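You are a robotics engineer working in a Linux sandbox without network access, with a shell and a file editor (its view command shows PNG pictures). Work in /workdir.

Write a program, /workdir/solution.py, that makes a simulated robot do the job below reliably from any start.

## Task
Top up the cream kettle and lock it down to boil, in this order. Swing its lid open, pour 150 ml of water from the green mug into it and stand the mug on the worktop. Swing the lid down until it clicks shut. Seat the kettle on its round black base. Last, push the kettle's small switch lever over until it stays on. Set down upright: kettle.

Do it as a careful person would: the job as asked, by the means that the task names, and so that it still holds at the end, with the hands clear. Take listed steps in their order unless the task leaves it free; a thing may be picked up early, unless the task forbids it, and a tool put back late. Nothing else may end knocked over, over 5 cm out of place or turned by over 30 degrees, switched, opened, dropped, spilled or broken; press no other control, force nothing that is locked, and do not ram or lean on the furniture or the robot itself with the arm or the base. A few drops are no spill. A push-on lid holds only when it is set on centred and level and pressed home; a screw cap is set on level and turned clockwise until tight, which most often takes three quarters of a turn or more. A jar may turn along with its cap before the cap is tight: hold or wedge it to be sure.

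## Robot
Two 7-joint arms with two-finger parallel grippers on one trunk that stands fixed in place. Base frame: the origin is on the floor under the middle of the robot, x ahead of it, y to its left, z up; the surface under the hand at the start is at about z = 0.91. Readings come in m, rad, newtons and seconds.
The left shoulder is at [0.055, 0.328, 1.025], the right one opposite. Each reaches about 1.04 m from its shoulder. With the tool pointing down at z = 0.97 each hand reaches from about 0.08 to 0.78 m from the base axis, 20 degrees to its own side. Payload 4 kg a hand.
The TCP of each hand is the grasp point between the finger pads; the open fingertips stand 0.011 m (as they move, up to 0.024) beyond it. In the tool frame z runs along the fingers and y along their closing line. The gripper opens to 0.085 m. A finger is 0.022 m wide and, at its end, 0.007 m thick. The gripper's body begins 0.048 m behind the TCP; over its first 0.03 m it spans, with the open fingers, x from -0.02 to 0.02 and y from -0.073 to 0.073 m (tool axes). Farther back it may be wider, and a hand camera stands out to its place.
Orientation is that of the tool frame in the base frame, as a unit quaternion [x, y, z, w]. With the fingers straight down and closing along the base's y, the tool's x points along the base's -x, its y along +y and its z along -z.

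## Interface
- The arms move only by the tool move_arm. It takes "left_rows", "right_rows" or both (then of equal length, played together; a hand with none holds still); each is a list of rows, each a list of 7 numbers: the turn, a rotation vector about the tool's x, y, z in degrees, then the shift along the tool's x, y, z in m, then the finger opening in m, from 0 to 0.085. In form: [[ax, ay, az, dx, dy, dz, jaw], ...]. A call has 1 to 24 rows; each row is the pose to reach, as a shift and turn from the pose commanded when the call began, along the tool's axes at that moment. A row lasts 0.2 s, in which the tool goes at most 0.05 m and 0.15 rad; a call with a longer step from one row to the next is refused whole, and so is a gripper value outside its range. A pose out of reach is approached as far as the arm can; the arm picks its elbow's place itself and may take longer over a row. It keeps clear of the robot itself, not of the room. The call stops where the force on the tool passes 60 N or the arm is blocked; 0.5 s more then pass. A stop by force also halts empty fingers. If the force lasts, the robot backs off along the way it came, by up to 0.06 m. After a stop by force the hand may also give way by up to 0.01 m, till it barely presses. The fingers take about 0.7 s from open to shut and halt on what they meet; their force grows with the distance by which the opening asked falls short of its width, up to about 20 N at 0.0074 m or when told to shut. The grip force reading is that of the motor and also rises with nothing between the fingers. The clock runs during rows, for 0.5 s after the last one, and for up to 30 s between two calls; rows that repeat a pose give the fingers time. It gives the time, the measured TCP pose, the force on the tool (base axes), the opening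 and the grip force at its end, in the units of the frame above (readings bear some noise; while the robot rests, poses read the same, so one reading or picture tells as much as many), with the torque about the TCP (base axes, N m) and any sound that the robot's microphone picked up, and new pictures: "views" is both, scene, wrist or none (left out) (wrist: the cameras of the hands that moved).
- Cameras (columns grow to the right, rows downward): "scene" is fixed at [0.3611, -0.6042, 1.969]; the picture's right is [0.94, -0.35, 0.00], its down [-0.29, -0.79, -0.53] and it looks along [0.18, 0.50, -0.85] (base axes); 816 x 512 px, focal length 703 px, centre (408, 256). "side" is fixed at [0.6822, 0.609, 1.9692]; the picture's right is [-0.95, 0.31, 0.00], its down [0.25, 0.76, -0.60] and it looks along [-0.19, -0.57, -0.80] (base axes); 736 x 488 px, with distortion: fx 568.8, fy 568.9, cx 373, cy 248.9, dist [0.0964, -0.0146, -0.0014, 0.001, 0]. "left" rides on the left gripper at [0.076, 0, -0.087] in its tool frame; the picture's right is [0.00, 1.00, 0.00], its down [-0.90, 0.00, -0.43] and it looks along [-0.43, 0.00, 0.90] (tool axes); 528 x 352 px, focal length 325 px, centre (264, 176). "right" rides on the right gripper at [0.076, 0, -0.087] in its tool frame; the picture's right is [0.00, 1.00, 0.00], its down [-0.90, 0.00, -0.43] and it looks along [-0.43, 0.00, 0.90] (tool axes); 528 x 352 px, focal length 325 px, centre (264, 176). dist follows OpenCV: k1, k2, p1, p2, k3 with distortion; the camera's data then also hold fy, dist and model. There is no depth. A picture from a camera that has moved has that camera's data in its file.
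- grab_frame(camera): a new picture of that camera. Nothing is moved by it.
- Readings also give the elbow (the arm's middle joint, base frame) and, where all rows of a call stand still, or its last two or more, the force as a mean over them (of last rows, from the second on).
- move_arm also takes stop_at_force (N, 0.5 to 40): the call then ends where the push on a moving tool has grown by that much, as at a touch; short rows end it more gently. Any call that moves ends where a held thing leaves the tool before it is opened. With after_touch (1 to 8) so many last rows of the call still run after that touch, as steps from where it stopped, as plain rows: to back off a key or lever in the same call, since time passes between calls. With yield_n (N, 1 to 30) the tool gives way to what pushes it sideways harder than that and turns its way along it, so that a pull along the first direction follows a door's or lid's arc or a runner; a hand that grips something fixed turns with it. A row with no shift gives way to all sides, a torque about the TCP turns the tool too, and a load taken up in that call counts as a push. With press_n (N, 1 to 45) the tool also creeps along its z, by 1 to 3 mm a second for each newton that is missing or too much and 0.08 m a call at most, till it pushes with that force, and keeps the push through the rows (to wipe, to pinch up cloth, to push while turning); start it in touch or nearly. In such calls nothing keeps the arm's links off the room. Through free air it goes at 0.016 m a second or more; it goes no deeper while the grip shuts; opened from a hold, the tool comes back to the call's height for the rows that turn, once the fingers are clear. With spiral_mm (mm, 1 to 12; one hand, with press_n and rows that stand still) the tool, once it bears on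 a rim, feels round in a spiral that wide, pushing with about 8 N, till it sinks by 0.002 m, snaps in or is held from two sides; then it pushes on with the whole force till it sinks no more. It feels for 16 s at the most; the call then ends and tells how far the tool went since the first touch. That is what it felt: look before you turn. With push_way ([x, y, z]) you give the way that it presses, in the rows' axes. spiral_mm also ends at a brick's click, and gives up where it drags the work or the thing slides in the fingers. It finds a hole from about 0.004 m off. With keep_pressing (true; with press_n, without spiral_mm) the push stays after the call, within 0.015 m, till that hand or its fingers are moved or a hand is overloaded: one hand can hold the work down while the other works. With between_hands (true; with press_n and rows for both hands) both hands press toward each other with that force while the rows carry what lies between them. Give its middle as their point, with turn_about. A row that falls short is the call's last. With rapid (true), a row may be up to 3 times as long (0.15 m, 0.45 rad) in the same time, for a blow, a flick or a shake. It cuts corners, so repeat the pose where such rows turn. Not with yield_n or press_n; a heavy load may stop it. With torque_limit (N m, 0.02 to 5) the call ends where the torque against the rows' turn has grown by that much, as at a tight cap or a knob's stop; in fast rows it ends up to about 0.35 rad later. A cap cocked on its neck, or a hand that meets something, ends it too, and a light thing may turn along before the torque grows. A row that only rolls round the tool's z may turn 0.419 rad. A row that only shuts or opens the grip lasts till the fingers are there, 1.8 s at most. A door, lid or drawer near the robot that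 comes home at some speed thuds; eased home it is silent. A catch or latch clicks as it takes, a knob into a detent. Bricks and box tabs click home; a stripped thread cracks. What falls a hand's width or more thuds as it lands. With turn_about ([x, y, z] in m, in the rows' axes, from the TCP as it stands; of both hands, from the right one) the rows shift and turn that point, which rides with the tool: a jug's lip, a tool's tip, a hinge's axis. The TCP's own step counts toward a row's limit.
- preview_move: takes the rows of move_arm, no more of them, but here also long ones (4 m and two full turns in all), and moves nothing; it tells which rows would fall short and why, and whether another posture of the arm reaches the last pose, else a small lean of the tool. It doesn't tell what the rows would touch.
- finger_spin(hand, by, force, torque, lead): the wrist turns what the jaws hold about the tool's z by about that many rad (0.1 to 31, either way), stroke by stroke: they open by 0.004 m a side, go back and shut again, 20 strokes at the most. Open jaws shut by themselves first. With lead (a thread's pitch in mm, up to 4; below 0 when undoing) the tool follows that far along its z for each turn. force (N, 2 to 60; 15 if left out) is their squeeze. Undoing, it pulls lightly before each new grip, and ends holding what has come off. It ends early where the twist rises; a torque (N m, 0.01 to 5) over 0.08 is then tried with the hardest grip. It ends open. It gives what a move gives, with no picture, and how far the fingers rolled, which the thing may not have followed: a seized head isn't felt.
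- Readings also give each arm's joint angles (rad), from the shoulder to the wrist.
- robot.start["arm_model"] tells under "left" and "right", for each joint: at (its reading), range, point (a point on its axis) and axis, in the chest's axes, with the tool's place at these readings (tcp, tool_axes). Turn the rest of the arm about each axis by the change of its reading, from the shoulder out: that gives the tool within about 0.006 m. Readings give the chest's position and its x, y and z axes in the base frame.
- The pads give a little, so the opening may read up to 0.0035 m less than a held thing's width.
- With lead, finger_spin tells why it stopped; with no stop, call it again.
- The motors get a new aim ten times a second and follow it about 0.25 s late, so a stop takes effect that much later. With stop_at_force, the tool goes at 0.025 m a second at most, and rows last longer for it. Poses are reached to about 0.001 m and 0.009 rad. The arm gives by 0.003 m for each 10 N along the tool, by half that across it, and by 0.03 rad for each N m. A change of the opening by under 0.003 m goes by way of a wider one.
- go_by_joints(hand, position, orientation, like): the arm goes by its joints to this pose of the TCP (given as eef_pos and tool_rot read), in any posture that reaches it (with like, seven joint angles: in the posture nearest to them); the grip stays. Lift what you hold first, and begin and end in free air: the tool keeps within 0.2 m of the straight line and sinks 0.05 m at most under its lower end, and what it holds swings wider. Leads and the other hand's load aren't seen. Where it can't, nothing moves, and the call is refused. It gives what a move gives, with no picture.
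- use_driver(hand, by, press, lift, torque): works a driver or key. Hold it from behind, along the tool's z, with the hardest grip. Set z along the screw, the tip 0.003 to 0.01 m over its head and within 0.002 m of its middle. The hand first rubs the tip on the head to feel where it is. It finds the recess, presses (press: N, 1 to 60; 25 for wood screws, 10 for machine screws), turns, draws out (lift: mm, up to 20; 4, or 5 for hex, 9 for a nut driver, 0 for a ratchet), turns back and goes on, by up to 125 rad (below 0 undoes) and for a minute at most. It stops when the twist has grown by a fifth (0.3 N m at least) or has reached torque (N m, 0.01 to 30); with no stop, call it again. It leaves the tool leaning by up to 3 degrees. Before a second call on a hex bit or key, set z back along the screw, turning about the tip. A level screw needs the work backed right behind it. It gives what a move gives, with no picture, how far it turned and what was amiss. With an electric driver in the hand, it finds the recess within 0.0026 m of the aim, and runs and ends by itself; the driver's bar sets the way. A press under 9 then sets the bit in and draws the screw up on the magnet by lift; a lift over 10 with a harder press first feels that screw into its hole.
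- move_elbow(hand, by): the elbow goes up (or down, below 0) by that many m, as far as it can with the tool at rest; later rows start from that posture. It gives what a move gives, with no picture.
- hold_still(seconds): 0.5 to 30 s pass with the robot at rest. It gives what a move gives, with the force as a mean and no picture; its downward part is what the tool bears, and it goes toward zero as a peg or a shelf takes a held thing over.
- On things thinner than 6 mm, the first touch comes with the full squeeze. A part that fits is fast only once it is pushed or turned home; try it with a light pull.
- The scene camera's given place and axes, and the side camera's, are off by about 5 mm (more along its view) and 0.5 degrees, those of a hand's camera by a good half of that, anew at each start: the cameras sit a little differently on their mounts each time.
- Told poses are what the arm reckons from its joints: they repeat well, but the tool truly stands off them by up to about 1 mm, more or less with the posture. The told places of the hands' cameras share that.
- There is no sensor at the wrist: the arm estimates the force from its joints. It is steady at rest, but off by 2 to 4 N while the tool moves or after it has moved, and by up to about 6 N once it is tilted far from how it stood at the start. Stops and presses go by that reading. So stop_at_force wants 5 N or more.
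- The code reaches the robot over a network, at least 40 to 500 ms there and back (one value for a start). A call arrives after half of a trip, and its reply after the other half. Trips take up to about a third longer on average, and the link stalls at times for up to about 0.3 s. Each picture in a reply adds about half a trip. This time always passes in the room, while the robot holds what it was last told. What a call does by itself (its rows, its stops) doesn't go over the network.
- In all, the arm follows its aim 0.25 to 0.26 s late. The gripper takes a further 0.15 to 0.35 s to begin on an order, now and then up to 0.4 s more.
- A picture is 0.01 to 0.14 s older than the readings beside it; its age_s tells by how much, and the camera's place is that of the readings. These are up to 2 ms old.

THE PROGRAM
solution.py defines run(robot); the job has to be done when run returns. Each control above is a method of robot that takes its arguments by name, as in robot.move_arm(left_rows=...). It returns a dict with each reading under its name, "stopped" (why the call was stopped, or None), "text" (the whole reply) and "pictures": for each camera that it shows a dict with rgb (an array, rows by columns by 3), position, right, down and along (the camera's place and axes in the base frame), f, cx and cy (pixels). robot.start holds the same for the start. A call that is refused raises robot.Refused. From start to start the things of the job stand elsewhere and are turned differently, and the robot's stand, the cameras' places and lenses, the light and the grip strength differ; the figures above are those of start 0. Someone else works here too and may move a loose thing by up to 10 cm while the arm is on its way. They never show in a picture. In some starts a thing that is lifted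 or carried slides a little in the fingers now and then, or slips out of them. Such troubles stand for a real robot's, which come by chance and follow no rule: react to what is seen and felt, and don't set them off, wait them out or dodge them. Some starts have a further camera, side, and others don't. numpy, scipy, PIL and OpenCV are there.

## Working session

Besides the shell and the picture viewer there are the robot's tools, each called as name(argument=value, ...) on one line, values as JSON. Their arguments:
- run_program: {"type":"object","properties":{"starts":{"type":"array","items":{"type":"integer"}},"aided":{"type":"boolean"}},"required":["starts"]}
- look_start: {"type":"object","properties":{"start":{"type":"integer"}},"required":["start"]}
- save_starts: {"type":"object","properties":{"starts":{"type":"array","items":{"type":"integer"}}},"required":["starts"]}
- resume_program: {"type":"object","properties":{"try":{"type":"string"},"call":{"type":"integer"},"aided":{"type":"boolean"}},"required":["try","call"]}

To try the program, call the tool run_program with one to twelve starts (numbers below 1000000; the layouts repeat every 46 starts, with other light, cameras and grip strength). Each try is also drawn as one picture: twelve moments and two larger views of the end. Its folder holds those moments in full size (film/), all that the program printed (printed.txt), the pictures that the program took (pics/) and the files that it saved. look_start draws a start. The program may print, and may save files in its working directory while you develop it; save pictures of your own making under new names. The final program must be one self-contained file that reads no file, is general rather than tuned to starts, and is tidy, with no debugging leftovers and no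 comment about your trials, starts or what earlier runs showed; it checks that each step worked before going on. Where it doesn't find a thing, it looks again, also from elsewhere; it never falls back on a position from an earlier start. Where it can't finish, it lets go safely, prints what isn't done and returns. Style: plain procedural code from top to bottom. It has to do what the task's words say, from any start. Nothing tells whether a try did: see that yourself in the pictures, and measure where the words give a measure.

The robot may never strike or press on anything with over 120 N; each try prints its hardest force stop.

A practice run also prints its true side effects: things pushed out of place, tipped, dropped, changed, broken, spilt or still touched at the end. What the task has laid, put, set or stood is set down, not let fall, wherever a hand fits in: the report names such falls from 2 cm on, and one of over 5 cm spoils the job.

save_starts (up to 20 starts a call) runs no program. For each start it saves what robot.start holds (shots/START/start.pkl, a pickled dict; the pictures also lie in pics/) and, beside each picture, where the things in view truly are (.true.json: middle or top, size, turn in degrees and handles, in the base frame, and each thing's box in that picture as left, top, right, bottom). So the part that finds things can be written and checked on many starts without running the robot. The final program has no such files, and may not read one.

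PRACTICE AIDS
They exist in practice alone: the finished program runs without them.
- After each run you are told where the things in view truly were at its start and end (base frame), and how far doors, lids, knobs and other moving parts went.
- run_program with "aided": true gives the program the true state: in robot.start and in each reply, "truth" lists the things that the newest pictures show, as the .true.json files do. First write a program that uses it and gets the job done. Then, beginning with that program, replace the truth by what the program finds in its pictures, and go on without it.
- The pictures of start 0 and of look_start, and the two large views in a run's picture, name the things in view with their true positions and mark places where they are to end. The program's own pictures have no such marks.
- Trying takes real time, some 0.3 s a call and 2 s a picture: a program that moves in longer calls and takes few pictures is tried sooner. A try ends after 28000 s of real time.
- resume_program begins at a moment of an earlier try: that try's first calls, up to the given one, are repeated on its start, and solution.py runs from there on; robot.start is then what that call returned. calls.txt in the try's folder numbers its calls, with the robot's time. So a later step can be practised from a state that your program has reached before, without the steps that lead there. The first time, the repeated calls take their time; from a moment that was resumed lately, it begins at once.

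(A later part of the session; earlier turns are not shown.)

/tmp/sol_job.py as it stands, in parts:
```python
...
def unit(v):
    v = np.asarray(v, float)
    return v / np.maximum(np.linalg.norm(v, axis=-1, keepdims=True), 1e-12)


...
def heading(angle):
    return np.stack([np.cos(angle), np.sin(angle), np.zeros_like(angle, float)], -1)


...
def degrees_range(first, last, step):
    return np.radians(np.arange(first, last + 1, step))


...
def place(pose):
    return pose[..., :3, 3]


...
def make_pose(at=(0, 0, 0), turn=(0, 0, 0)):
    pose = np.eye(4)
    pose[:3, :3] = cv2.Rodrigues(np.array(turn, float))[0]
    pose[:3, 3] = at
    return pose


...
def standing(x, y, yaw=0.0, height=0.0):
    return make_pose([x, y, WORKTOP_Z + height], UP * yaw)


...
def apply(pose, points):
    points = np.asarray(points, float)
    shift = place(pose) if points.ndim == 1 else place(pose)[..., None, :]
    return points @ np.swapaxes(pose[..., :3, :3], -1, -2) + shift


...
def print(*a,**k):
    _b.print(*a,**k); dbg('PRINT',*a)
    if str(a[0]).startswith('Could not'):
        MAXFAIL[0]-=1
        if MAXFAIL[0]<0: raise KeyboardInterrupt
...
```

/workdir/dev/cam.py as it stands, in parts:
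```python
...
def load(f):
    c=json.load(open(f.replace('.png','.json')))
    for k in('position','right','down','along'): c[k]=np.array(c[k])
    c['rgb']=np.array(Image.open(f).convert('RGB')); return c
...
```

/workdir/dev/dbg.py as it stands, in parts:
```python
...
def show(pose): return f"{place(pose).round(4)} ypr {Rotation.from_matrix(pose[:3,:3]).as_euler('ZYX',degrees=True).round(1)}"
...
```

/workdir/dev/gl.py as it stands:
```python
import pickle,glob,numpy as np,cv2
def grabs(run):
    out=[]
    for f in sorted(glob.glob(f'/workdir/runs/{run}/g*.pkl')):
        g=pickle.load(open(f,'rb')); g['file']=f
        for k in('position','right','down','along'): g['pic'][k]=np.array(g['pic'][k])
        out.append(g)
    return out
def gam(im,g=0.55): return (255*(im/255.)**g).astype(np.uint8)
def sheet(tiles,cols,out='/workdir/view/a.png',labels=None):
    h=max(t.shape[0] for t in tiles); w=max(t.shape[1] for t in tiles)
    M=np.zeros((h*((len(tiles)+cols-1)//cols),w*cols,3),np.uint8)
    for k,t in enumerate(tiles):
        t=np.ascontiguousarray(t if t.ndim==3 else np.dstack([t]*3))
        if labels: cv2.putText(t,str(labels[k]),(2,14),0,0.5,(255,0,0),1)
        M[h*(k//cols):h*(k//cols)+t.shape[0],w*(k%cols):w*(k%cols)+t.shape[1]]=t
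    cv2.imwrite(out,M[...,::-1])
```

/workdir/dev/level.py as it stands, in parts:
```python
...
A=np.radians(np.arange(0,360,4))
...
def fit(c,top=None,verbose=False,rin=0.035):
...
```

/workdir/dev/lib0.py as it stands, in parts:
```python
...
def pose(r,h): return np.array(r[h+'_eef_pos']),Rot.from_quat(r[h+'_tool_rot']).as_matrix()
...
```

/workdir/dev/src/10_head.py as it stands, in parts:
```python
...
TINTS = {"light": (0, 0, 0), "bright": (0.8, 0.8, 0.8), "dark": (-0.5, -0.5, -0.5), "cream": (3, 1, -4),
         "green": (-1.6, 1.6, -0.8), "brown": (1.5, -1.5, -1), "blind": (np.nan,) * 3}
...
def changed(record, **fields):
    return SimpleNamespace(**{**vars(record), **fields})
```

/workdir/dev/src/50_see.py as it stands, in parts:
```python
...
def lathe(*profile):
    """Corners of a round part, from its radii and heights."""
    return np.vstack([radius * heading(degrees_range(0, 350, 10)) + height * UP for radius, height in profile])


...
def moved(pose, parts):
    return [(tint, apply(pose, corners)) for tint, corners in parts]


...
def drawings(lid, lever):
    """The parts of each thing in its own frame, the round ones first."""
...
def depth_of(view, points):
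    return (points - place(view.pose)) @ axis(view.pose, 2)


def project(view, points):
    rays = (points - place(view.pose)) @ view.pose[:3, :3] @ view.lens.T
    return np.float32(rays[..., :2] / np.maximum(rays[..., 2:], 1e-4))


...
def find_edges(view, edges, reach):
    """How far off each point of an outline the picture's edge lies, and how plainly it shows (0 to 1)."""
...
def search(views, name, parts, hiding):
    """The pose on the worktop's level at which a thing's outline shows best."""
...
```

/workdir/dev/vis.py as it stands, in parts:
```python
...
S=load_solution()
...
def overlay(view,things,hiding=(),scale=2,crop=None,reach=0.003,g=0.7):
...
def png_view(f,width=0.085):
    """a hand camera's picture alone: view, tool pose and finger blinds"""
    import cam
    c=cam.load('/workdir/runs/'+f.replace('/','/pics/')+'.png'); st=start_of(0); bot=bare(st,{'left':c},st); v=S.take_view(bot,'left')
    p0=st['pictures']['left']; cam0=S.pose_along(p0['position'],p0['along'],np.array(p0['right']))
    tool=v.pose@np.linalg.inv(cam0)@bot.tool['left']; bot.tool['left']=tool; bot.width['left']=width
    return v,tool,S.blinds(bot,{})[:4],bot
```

View /workdir/view/a.png

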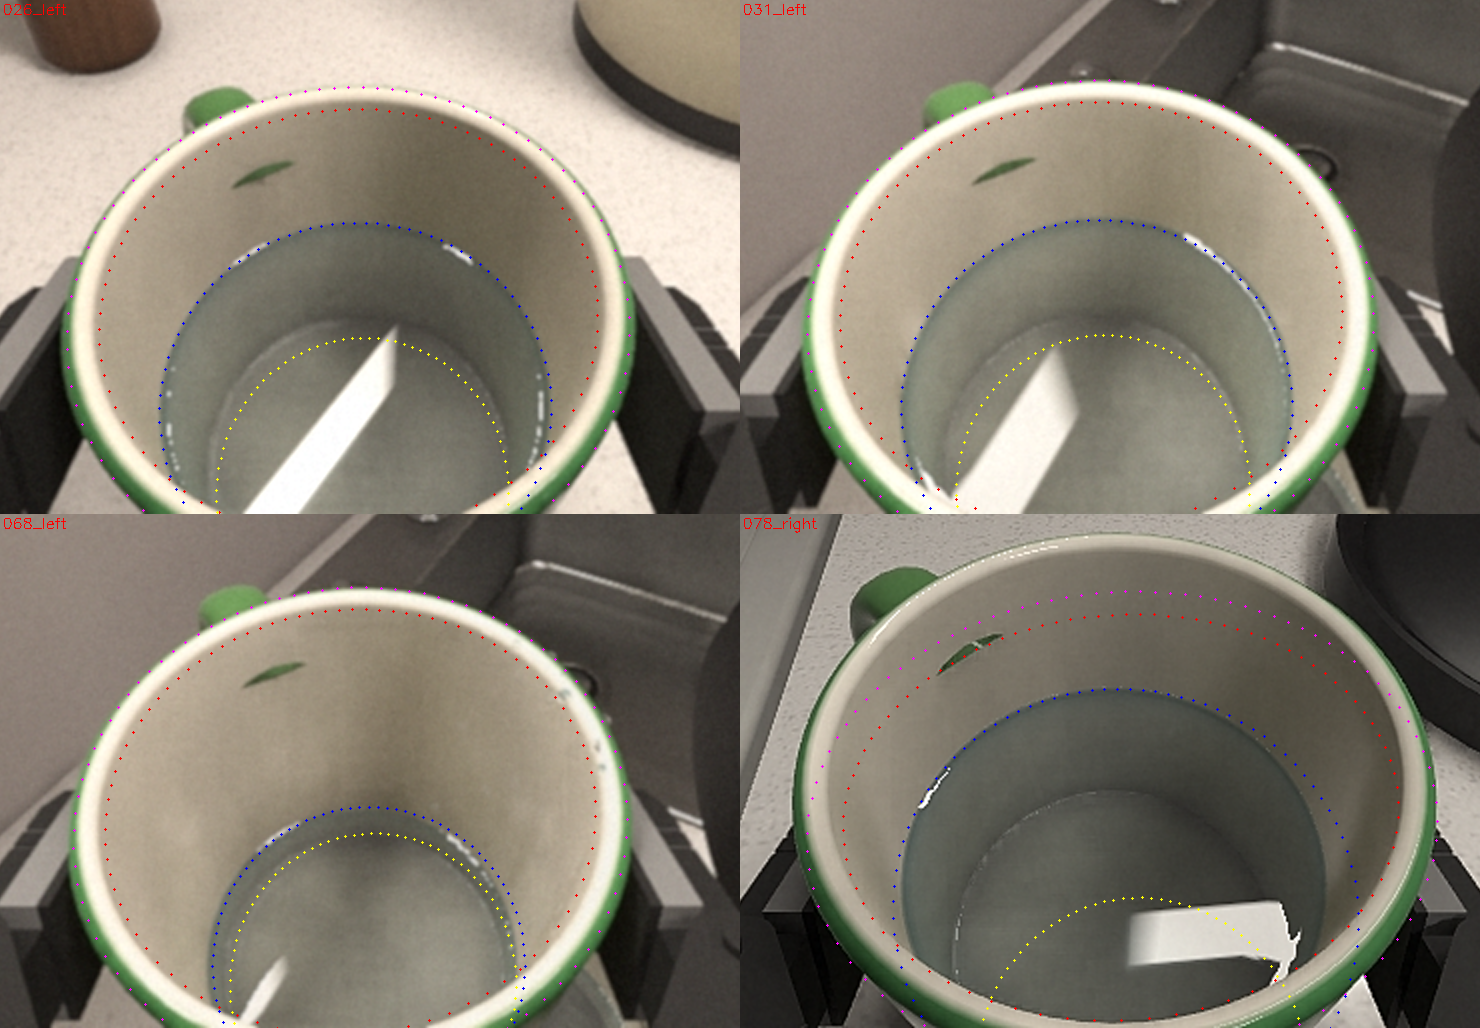

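```bash
cd /workdir/dev; cat > t_v5.py <<'E'
from vis import *
import level,cam
from scipy.optimize import least_squares
S.TINTS['water']=(-2.5,-0.5,1.5)
tiles=[]
for f in [f'010_start5/0{n}_left' for n in (26,29,31,39,47,54,61,68,75,82)]:
    v,tool,hid,bot=png_view(f,0.078); v=S.changed(v,doubt=[0]*6)
    p,z,*_=level.fit(cam.load('/workdir/runs/'+f.replace('/','/pics/')+'.png'))
    m0=S.make_pose(p[:3]-[0,0,0.095],[0,0,-0.5]); D=S.drawings(0,0)
    (m,),_,sc=S.fit([v],[m0],[D['mug']],[S.LOOSE_DOUBT],reaches=(0.005,0.003,0.002,0.001))
    c=p[:3]+[0,0,z]; A=S.degrees_range(0,358,2)
    for reach in(0.004,0.003,0.002,0.0015):
        P=c+0.035*S.heading(A); eye=S.place(v.pose); ac=S.unit(np.cross(S.heading(A+np.pi/2),eye-P))
        X=eye+(P-eye)*((p[2]-eye[2])/(P-eye)[:,2])[:,None]; ok=np.linalg.norm(X-p[:3],axis=1)<0.032
        e=S.SimpleNamespace(points=P[ok],across=ac[ok],tints=np.tile(S.TINTS['water'],(ok.sum(),1)),grain=S.depth_of(v,P[ok])/325)
        o,pl=S.find_edges(v,e,reach)
        r=least_squares(lambda d:(e.across@d-o)*pl*1000,np.zeros(3),loss='cauchy',f_scale=0.2,x_scale=1e-3); c=c+r.x
    print(f[-8:],'rim',S.apply(m,[0,0,0.095]),S.show(m)[-22:],sc.round(),'water',c,'res',np.median(abs(r.fun)).round(2),ok.sum(),pl.mean().round(2),'eye',eye)
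    im=overlay(v,[S.moved(m,D['mug'])],reach=0.001)
    for q in S.project(v,c+0.035*S.heading(A[::2])): cv2.circle(im,(int(q[0]*2+1),int(q[1]*2+1)),1,(0,0,255),-1)
    tiles.append(im[190:,160:900])
gl.sheet([tiles[i] for i in (0,2,7,9)],2)
E
python3 t_v5.py; grep -n "true\|poured\| ml" ../runs/010_start5/*.txt | cut -c1-200 | head
```

```text
026_left rim [0.5895 0.0226 1.0097] pr [-23.4   0.8   1.7] [[36.  5.]] water [0.5898 0.022  0.9734] res 0.09 102 0.95 eye [0.5537 0.0651 1.0851]
029_left rim [0.5888 0.0234 1.0111] pr [-23.8   1.7   1.5] [[32. 10.]] water [0.5893 0.0227 0.9742] res 0.09 102 0.93 eye [0.5535 0.0661 1.085 ]
031_left rim [ 0.5959 -0.1765  1.2291] pr [-29.3   0.1   1.5] [[32.  9.]] water [ 0.5956 -0.1779  1.1932] res 0.16 101 0.96 eye [ 0.5663 -0.1297  1.3044]
039_left rim [ 0.5954 -0.1764  1.2295] pr [-29.2   0.1   0.8] [[32.  7.]] water [ 0.5956 -0.1768  1.1936] res 0.1 100 0.97 eye [ 0.5657 -0.1295  1.3044]
047_left rim [ 0.5953 -0.1759  1.2298] pr [-28.7  -0.1   0.5] [[30.  7.]] water [ 0.5958 -0.1769  1.1882] res 0.09 100 0.93 eye [ 0.5652 -0.1293  1.3046]
054_left rim [ 0.5949 -0.1762  1.2291] pr [-29.6  -0.8   1.6] [[29.  8.]] water [ 0.596  -0.1787  1.1723] res 0.1 99 0.89 eye [ 0.5651 -0.1294  1.3039]
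061_left rim [ 0.5966 -0.1771  1.2284] pr [-32.   -0.4   0.7] [[38.  8.]] water [ 0.5969 -0.1806  1.1635] res 0.09 95 0.85 eye [ 0.5659 -0.1292  1.3041]
068_left rim [ 0.5966 -0.1772  1.2293] pr [-32.3  -0.6   0.5] [[37.  7.]] water [ 0.5977 -0.1818  1.1564] res 0.1 92 0.89 eye [ 0.5657 -0.129   1.3044]
075_left rim [ 0.5965 -0.1773  1.2288] pr [-32.5  -0.5   1. ] [[35.  9.]] water [ 0.5978 -0.1819  1.1481] res 0.14 90 0.91 eye [ 0.5656 -0.1294  1.3043]
082_left rim [ 0.5968 -0.1774  1.2288] pr [-32.5  -0.9   0.9] [[35.  7.]] water [ 0.598  -0.1828  1.1421] res 0.13 88 0.85 eye [ 0.5657 -0.1292  1.3042]
```

View /workdir/view/a.png

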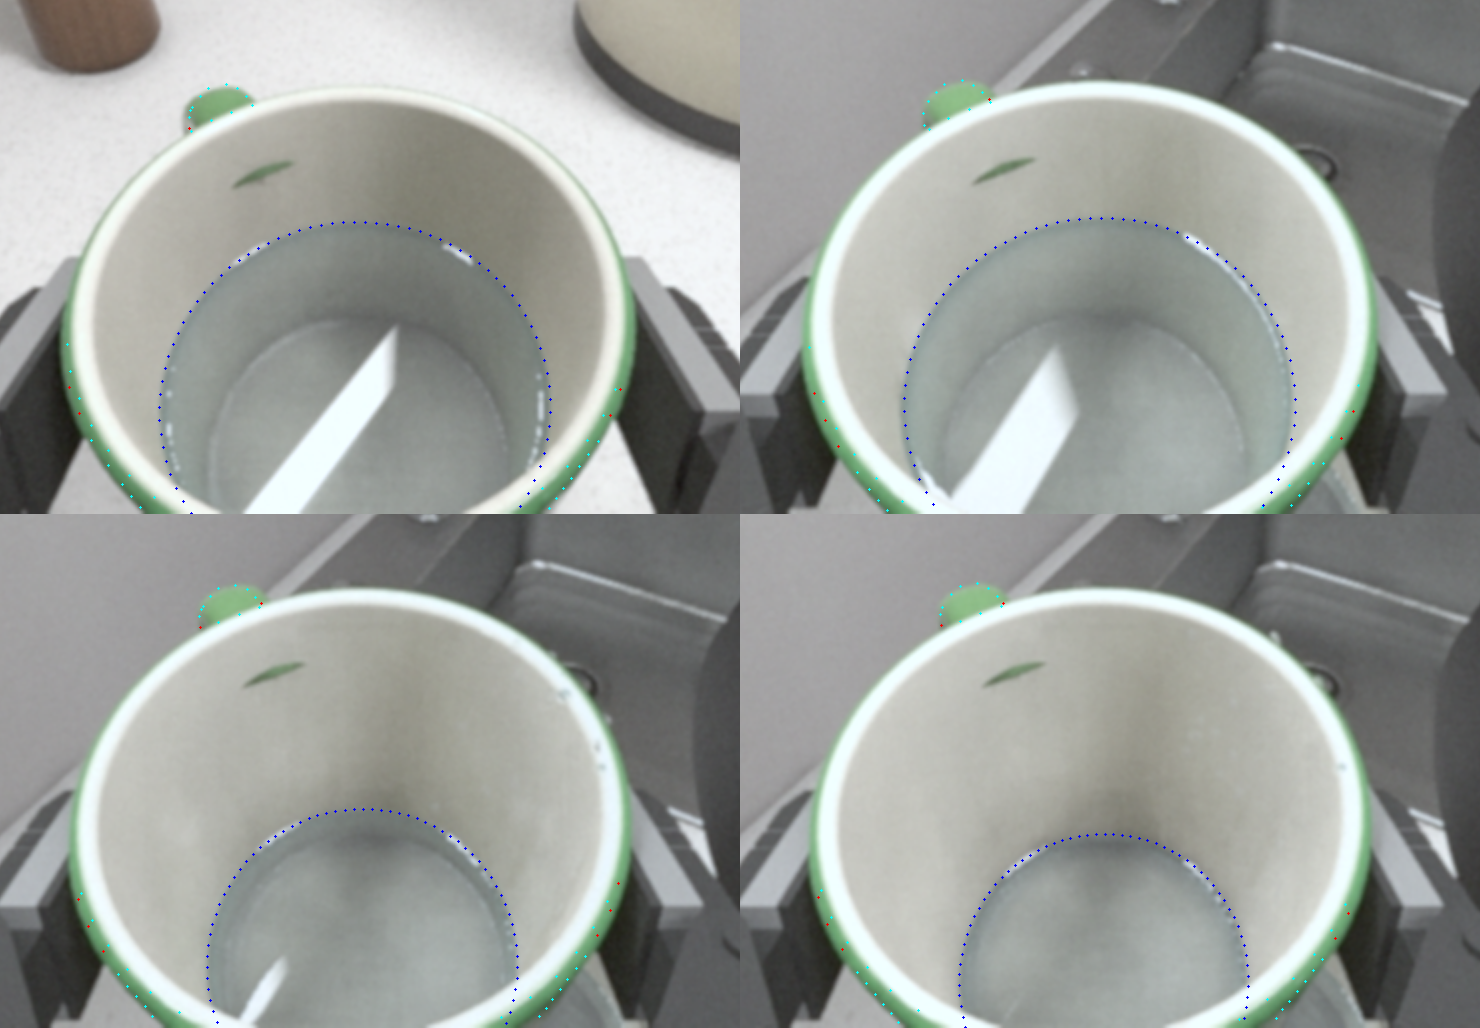

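```bash
cd /workdir/dev; grep -n " K \|gauge" ../runs/012_start13/log.txt | sed -n '1,16p' | cut -c1-200; cat > t_v6.py <<'E'
from vis import *
tiles=[]; D=S.drawings(0,0)
import re
L=[l for l in open('/workdir/runs/012_start13/log.txt') if ' K ' in l]
def M(i):
    g=re.search(r'M (\[.*\]) (\S+)',L[i]); y=np.radians(float(g[2])); c=np.array(eval(g[1]))-0.019*S.heading(y); return S.standing(c[0],c[1],y)
y=np.radians(-23); c=np.array([0.604,0.014,0])-0.019*S.heading(y)
for f,m0 in [('010_start5/026_left',S.standing(c[0],c[1],y)),('012_start13/019_right',M(1)),('012_start13/024_right',M(1)),('012_start13/078_right',M(8))]:
    v,tool,hid,bot=png_view(f,0.078); v=S.changed(v,doubt=[0]*6)
    (m,),_,sc=S.fit([v],[m0],[D['mug']],[[.01]*3+[0,0,.1]],reaches=(0.01,0.005,0.003,0.002,0.001))
    print(f,S.show(m),S.show(m0),sc)
    im=overlay(v,[S.moved(m,D['mug'])],reach=0.001,scale=3)
    for r,z,col in[(0.035,0.006,(255,255,0)),(0.032,0.012,(255,0,255)),(0.035,0.059,(0,0,255))]:
        for q in S.project(v,S.apply(m,S.lathe((r,z)))): cv2.circle(im,(int(q[0]*3+1.5),int(q[1]*3+1.5)),1,col,-1)
    q=S.project(v,S.apply(m,S.lathe((0.041,0.095))))*3; lo=np.maximum(q.min(0),0).astype(int); hi=q.max(0).astype(int); im=im[lo[1]:hi[1],lo[0]:hi[0]]
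    tiles.append(cv2.resize(im,None,fx=800/im.shape[1],fy=800/im.shape[1]))
gl.sheet(tiles,2)
E
python3 t_v6.py
```

```text
5:    K [ 0.6243 -0.2729  0.91  ] ypr [-111.2    0.     0. ] lid -0.0 sw -0.0 M [0.447, 0.22, 0.957] 132.0 0
9:    K [ 0.6243 -0.2729  0.91  ] ypr [-111.2    0.     0. ] lid -0.0 sw -0.0 M [0.447, 0.22, 0.957] 132.0 0
11:    K [ 0.6243 -0.2729  0.91  ] ypr [-111.2    0.     0. ] lid -0.0 sw -0.0 M [0.447, 0.22, 0.957] 132.0 0
14:    gauge [0.0001 0.0014 0.0045] [-1.2677  0.8049] ml 215.51325603626591 [ 0.0343 -0.0319] truth [0.447, 0.22, 0.957] 0 exp [0.4469 0.2196 0.9573]
19:    gauge [ 0.0015 -0.002   0.0043] [0.6904 1.2787] ml 207.8163540349707 [ 0.0358 -0.0374] truth [0.543, 0.193, 0.972] 0 exp [0.5446 0.1926 0.9723]
25:    K [ 0.6243 -0.2729  0.91  ] ypr [-111.2    0.     0. ] lid -0.0 sw -0.0 M [0.544, 0.192, 0.957] 40.0 0
29:    K [ 0.6243 -0.2729  0.91  ] ypr [-111.2    0.     0. ] lid -0.0 sw -0.0 M [0.544, 0.192, 0.957] 40.0 0
31:    K [ 0.6243 -0.2729  0.91  ] ypr [-111.2    0.     0. ] lid -0.0 sw -0.0 M [0.544, 0.192, 0.957] 40.0 0
38:    K [ 0.6228 -0.2724  0.91  ] ypr [-110.    0.    0.] lid 82.0 sw 0.0 M [0.544, 0.192, 0.957] 40.0 0
42:    K [ 0.6228 -0.2724  0.91  ] ypr [-110.    0.    0.] lid 82.0 sw 0.0 M [0.544, 0.192, 0.957] 40.0 0
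46:    K [ 0.6228 -0.2724  0.91  ] ypr [-110.    0.    0.] lid 82.0 sw 0.0 M [0.544, 0.192, 0.957] 40.0 0
48:    K [ 0.6228 -0.2724  0.91  ] ypr [-110.    0.    0.] lid 82.0 sw 0.0 M [0.544, 0.192, 0.957] 40.0 0
51:    gauge [ 0.     -0.0011  0.0054] [-2.7252 -3.8656] ml 192.4225500323803 [ 0.0344 -0.0382] truth [0.544, 0.191, 0.957] 0 exp [0.5441 0.1922 0.9581]
56:    gauge [-0.0014 -0.0021  0.0059] [-0.2732 -0.2196] ml 203.19821283419355 [ 0.0353 -0.0364] truth [0.647, -0.248, 1.183] 0 exp [ 0.6474 -0.2483  1.1835]
59:    gauge [-0.0015 -0.002   0.0057] [-0.4748 -0.4481] ml 203.19821283419355 [ 0.0353 -0.0365] truth [0.647, -0.248, 1.183] 0 exp [ 0.6474 -0.2483  1.1835]
62:    gauge [-0.0015 -0.0019  0.0058] [-0.6265 -0.4421] ml 203.19821283419355 [ 0.0353 -0.0364] truth [0.647, -0.248, 1.183] 0 exp [ 0.6474 -0.2483  1.1835]
010_start5/026_left [0.5895 0.0227 0.9142] ypr [-23.3   0.    0. ] [0.5865 0.0214 0.91  ] ypr [-23.   0.   0.] [[34.3255  4.6745]]
012_start13/019_right [0.458  0.2051 0.9116] ypr [131.9   0.    0. ] [0.4597 0.2059 0.91  ] ypr [132.   0.   0.] [[12.9445  9.0555]]
012_start13/024_right [0.4597 0.2072 0.9131] ypr [131.7   0.    0. ] [0.4597 0.2059 0.91  ] ypr [132.   0.   0.] [[33.575 11.425]]
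012_start13/078_right [0.53  0.178 0.915] ypr [41.  0.  0.] [0.5294 0.1798 0.91  ] ypr [40.  0.  0.] [[46.0749  6.9251]]
```

View /workdir/view/a.png

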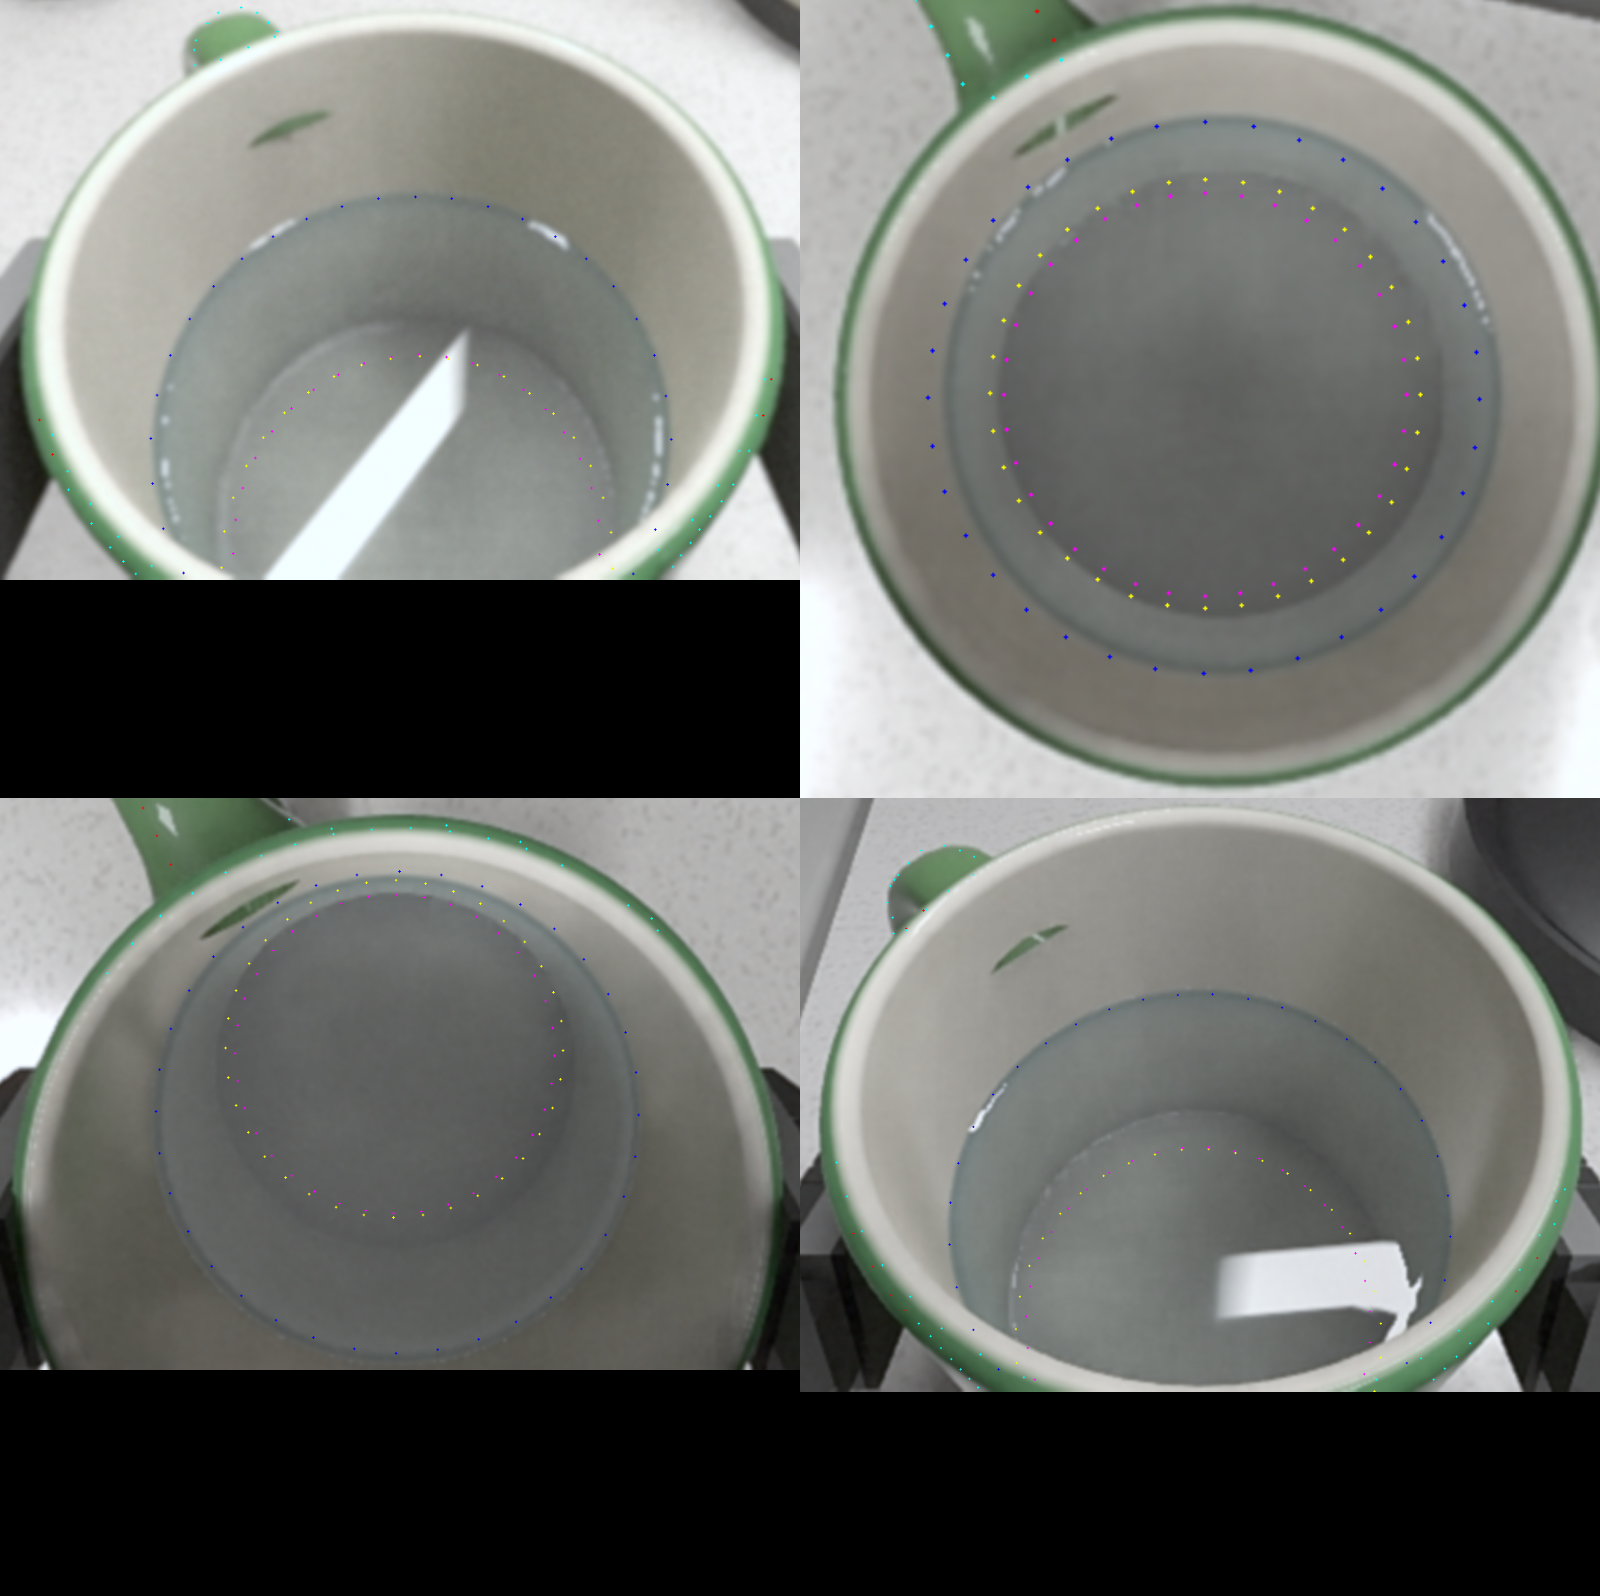

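```bash
cd /workdir/dev; cat > t_v7.py <<'E'
from vis import *
from scipy.optimize import least_squares
import re
L=[l for l in open('/workdir/runs/012_start13/log.txt') if ' K ' in l]
def M(i):
    g=re.search(r'M (\[.*\]) (\S+)',L[i]); y=np.radians(float(g[2])); c=np.array(eval(g[1]))-0.019*S.heading(y); return S.standing(c[0],c[1],y)
F=[('017',0),('019',0),('024',0),('072',1),('075',1),('078',2)]
V=[png_view(f'012_start13/{f}_right')[0] for f,_ in F]
C=[S.place(M(1)),S.place(M(8)),S.place(M(8))+[0,-0.001,0]]
tint=[(1.6,-1.6,.8),(-2.5,-.5,1.5),(-3,-3,-3)]
A=S.degrees_range(0,357,3)
x=np.r_[0.0395,0.095,0.036,0.057,0.0335,0.015,np.zeros(6),np.zeros(6)]
def cam(x,i): return S.changed(V[i],pose=V[i].pose@S.make_pose(x[6:9],x[9:12]))
def circ(x,i,k): j=F[i][1]; return C[j]+[*x[12+2*j:14+2*j],x[2*k+1]]+x[2*k]*S.heading(A)
for it,reach in enumerate((0.003,0.003,0.002,0.002,0.003,0.002,0.002,0.001,0.001)):
    obs=[]
    for i in range(len(F)):
        v=cam(x,i); eye=S.place(v.pose); top=circ(x,i,0).mean(0)
        for k in range(2+(it>3)):
            P=circ(x,i,k); ac=S.unit(np.cross(S.heading(A+np.pi/2),eye-P))
            X=eye+(P-eye)*((top[2]-eye[2])/(P-eye)[:,2])[:,None]; ok=(np.linalg.norm(X-top,axis=1)<0.034)|(k==0)
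            if ok.sum()<20: continue
            e=S.SimpleNamespace(points=P[ok],across=ac[ok],tints=np.tile(tint[k],(ok.sum(),1)),grain=S.depth_of(v,P[ok])/325)
            o,pl=S.find_edges(v,e,reach); q=S.project(v,e.points+o[:,None]*e.across).astype(float); n=S.unit(S.project(v,e.points+0.002*e.across)-S.project(v,e.points))
            obs.append((i,k,ok,q,n,pl))
    def pr(v,P): r=(P-S.place(v.pose))@v.pose[:3,:3]@v.lens.T; return r[:,:2]/r[:,2:]
    def f(x): return np.concatenate([((pr(cam(x,i),circ(x,i,k)[ok])-q)*n).sum(1)*pl for i,k,ok,q,n,pl in obs]+[x[6:9]/0.005,x[9:12]/0.01,x[12:]/0.002])
    r=least_squares(f,x,loss='soft_l1',f_scale=0.4,x_scale=1e-3); x=r.x; print(x*1000,np.median(abs(r.fun)).round(2))
tiles=[]
for i in range(6):
    v=cam(x,i); im=cv2.resize(gl.gam(v.rgb.clip(0,255),0.7),None,fx=4,fy=4)
    for k in range(3):
        for q in S.project(v,circ(x,i,k)[::3]): cv2.circle(im,(int(q[0]*4+2),int(q[1]*4+2)),2,(255,0,0),-1)
    q=S.project(v,circ(x,i,0))*4; lo=np.maximum(q.min(0)-20,0).astype(int); hi=(q.max(0)+20).astype(int); im=im[lo[1]:hi[1],lo[0]:hi[0]]
    tiles.append(cv2.resize(im,None,fx=600/im.shape[1],fy=600/im.shape[1],interpolation=cv2.INTER_AREA))
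gl.sheet(tiles,3)
E
python3 t_v7.py
```

```text
[  37.9965   98.3976   35.2534   62.2467    9.7428 -112.4399    0.1033    3.1035    0.2125    9.5285   -4.4566   -0.7334   -0.1084   -1.3083   -0.6695   -0.0802   -0.8065   -0.339 ] 0.11
[  38.2516   97.9809   35.2131   62.9477    6.8337 -101.3879    0.1351    3.2085   -0.0173    7.2859   -5.5403    0.5749   -0.1226   -1.8377   -0.9619    0.0089   -0.7953   -0.2655] 0.18
[ 38.2925  97.9321  35.1929  62.9821 485.412  601.8019   0.1328   3.1897  -0.0671   7.1688  -5.5576   1.1127  -0.1317  -1.8422  -0.8884  -0.0151  -0.7917  -0.2567] 0.2
[  38.2921   97.9401   35.1937   62.984  3521.1996 1093.2617    0.1288    3.1899   -0.0724    7.2231   -5.5467    1.2053   -0.1375   -1.8367   -0.8769   -0.0136   -0.7807   -0.2557] 0.21
[    38.2883     97.9614     35.2163     62.9397 -16789.3548 -13826.7372      0.1406      3.1699     -0.0862      7.1        -5.5951      1.0868     -0.1414     -1.8427     -0.8973     -0.0104
     -0.7664     -0.2664] 0.2
[     38.2974      97.9392      35.1969      62.9865 -122929.2283  -61434.9          0.1341       3.1727      -0.0845       7.1899      -5.585        1.2526      -0.1395      -1.8218      -0.8558
      -0.0087      -0.7743      -0.2527] 0.22
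[     38.2921      97.9518      35.1916      62.991  -839245.7158  -61941.71         0.1319       3.1737      -0.0823       7.1908      -5.5632       1.2892      -0.1412      -1.8261      -0.8708
      -0.0095      -0.7701      -0.2575] 0.21
[     38.2995      97.8908      35.1994      62.9617 -966255.4992 4055563.3224       0.1214       3.2012      -0.0517       7.1264      -5.4434       0.9757      -0.1226      -1.855       -0.8892
      -0.0135      -0.7893      -0.2438] 0.18
[      38.2941       97.8909       35.2019       62.9472  2105602.0448 -3466297.7008        0.1137        3.2093       -0.0385        7.1074       -5.3958        0.8053       -0.1198       -1.863
       -0.9081       -0.0121       -0.7953       -0.2489] 0.16
```

View /workdir/view/a.png

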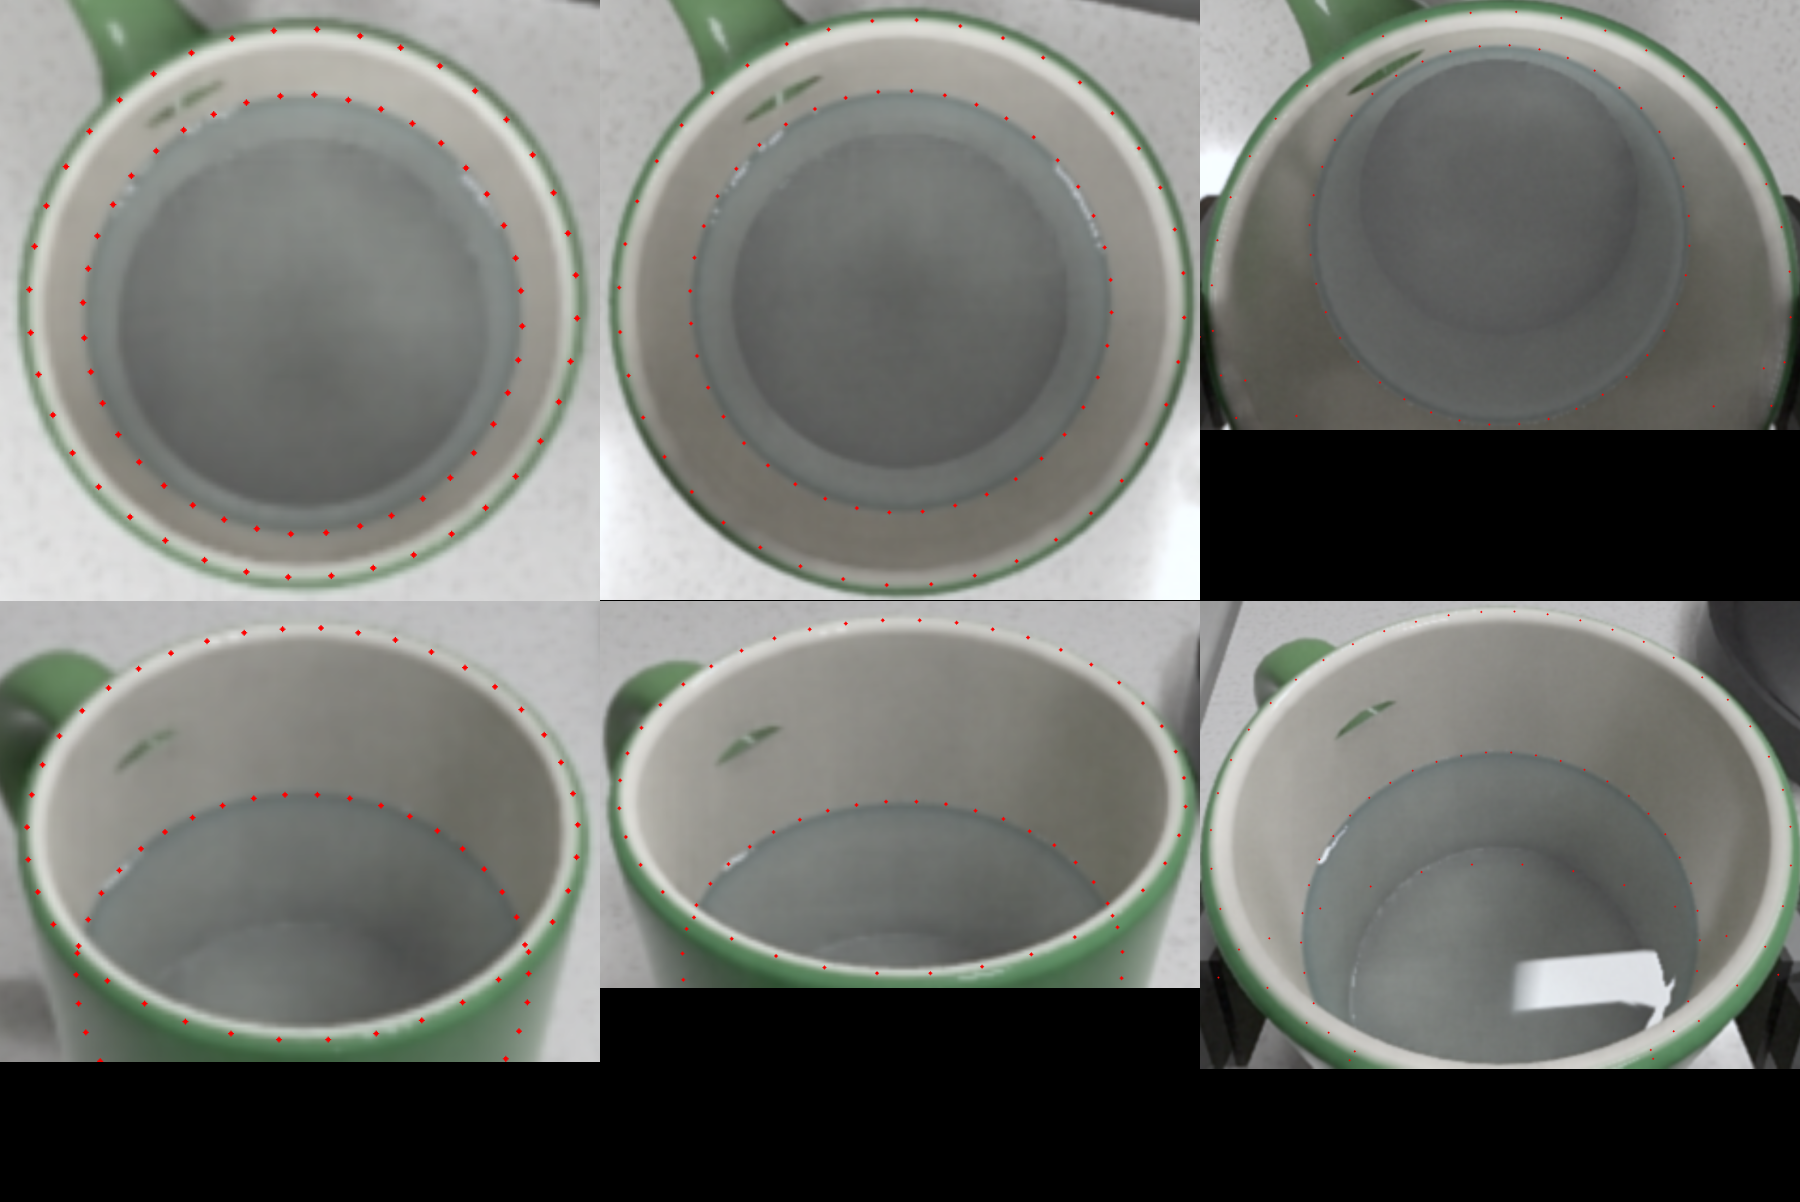

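```bash
cd /workdir/dev; sed -i 's|x\[12:\]/0.002\]|x[12:]/0.002,(x[4:6]-[0.033,0.02])/0.01]|; s/(-3,-3,-3)/(-8,-8,-8)/; s/(0.003,0.003,0.002,0.002,0.003,0.002,0.002,0.001,0.001)/(0.003,0.003,0.002,0.002,0.003,0.003,0.002,0.002,0.002,0.001)/' t_v7.py; python3 t_v7.py | tail -3
```

```text
[38.3884 97.2278 35.2837 62.1382 33.5585 26.6043  0.1763  3.5259  0.3231  6.3963 -6.1267  2.6796 -0.0784 -2.3127 -0.7681 -0.0164 -0.6672 -0.225 ] 0.22
[38.4092 97.1759 35.2987 62.0728 33.5279 26.8386  0.1431  3.5683  0.3041  6.304  -5.9532  1.9098 -0.0569 -2.3677 -0.7896 -0.006  -0.6821 -0.2246] 0.23
[38.3761 97.2348 35.2696 62.1868 33.5653 26.4952  0.1537  3.4905  0.3627  6.3961 -5.9449  1.8599 -0.0714 -2.2684 -0.7632 -0.0045 -0.6556 -0.2319] 0.18
```

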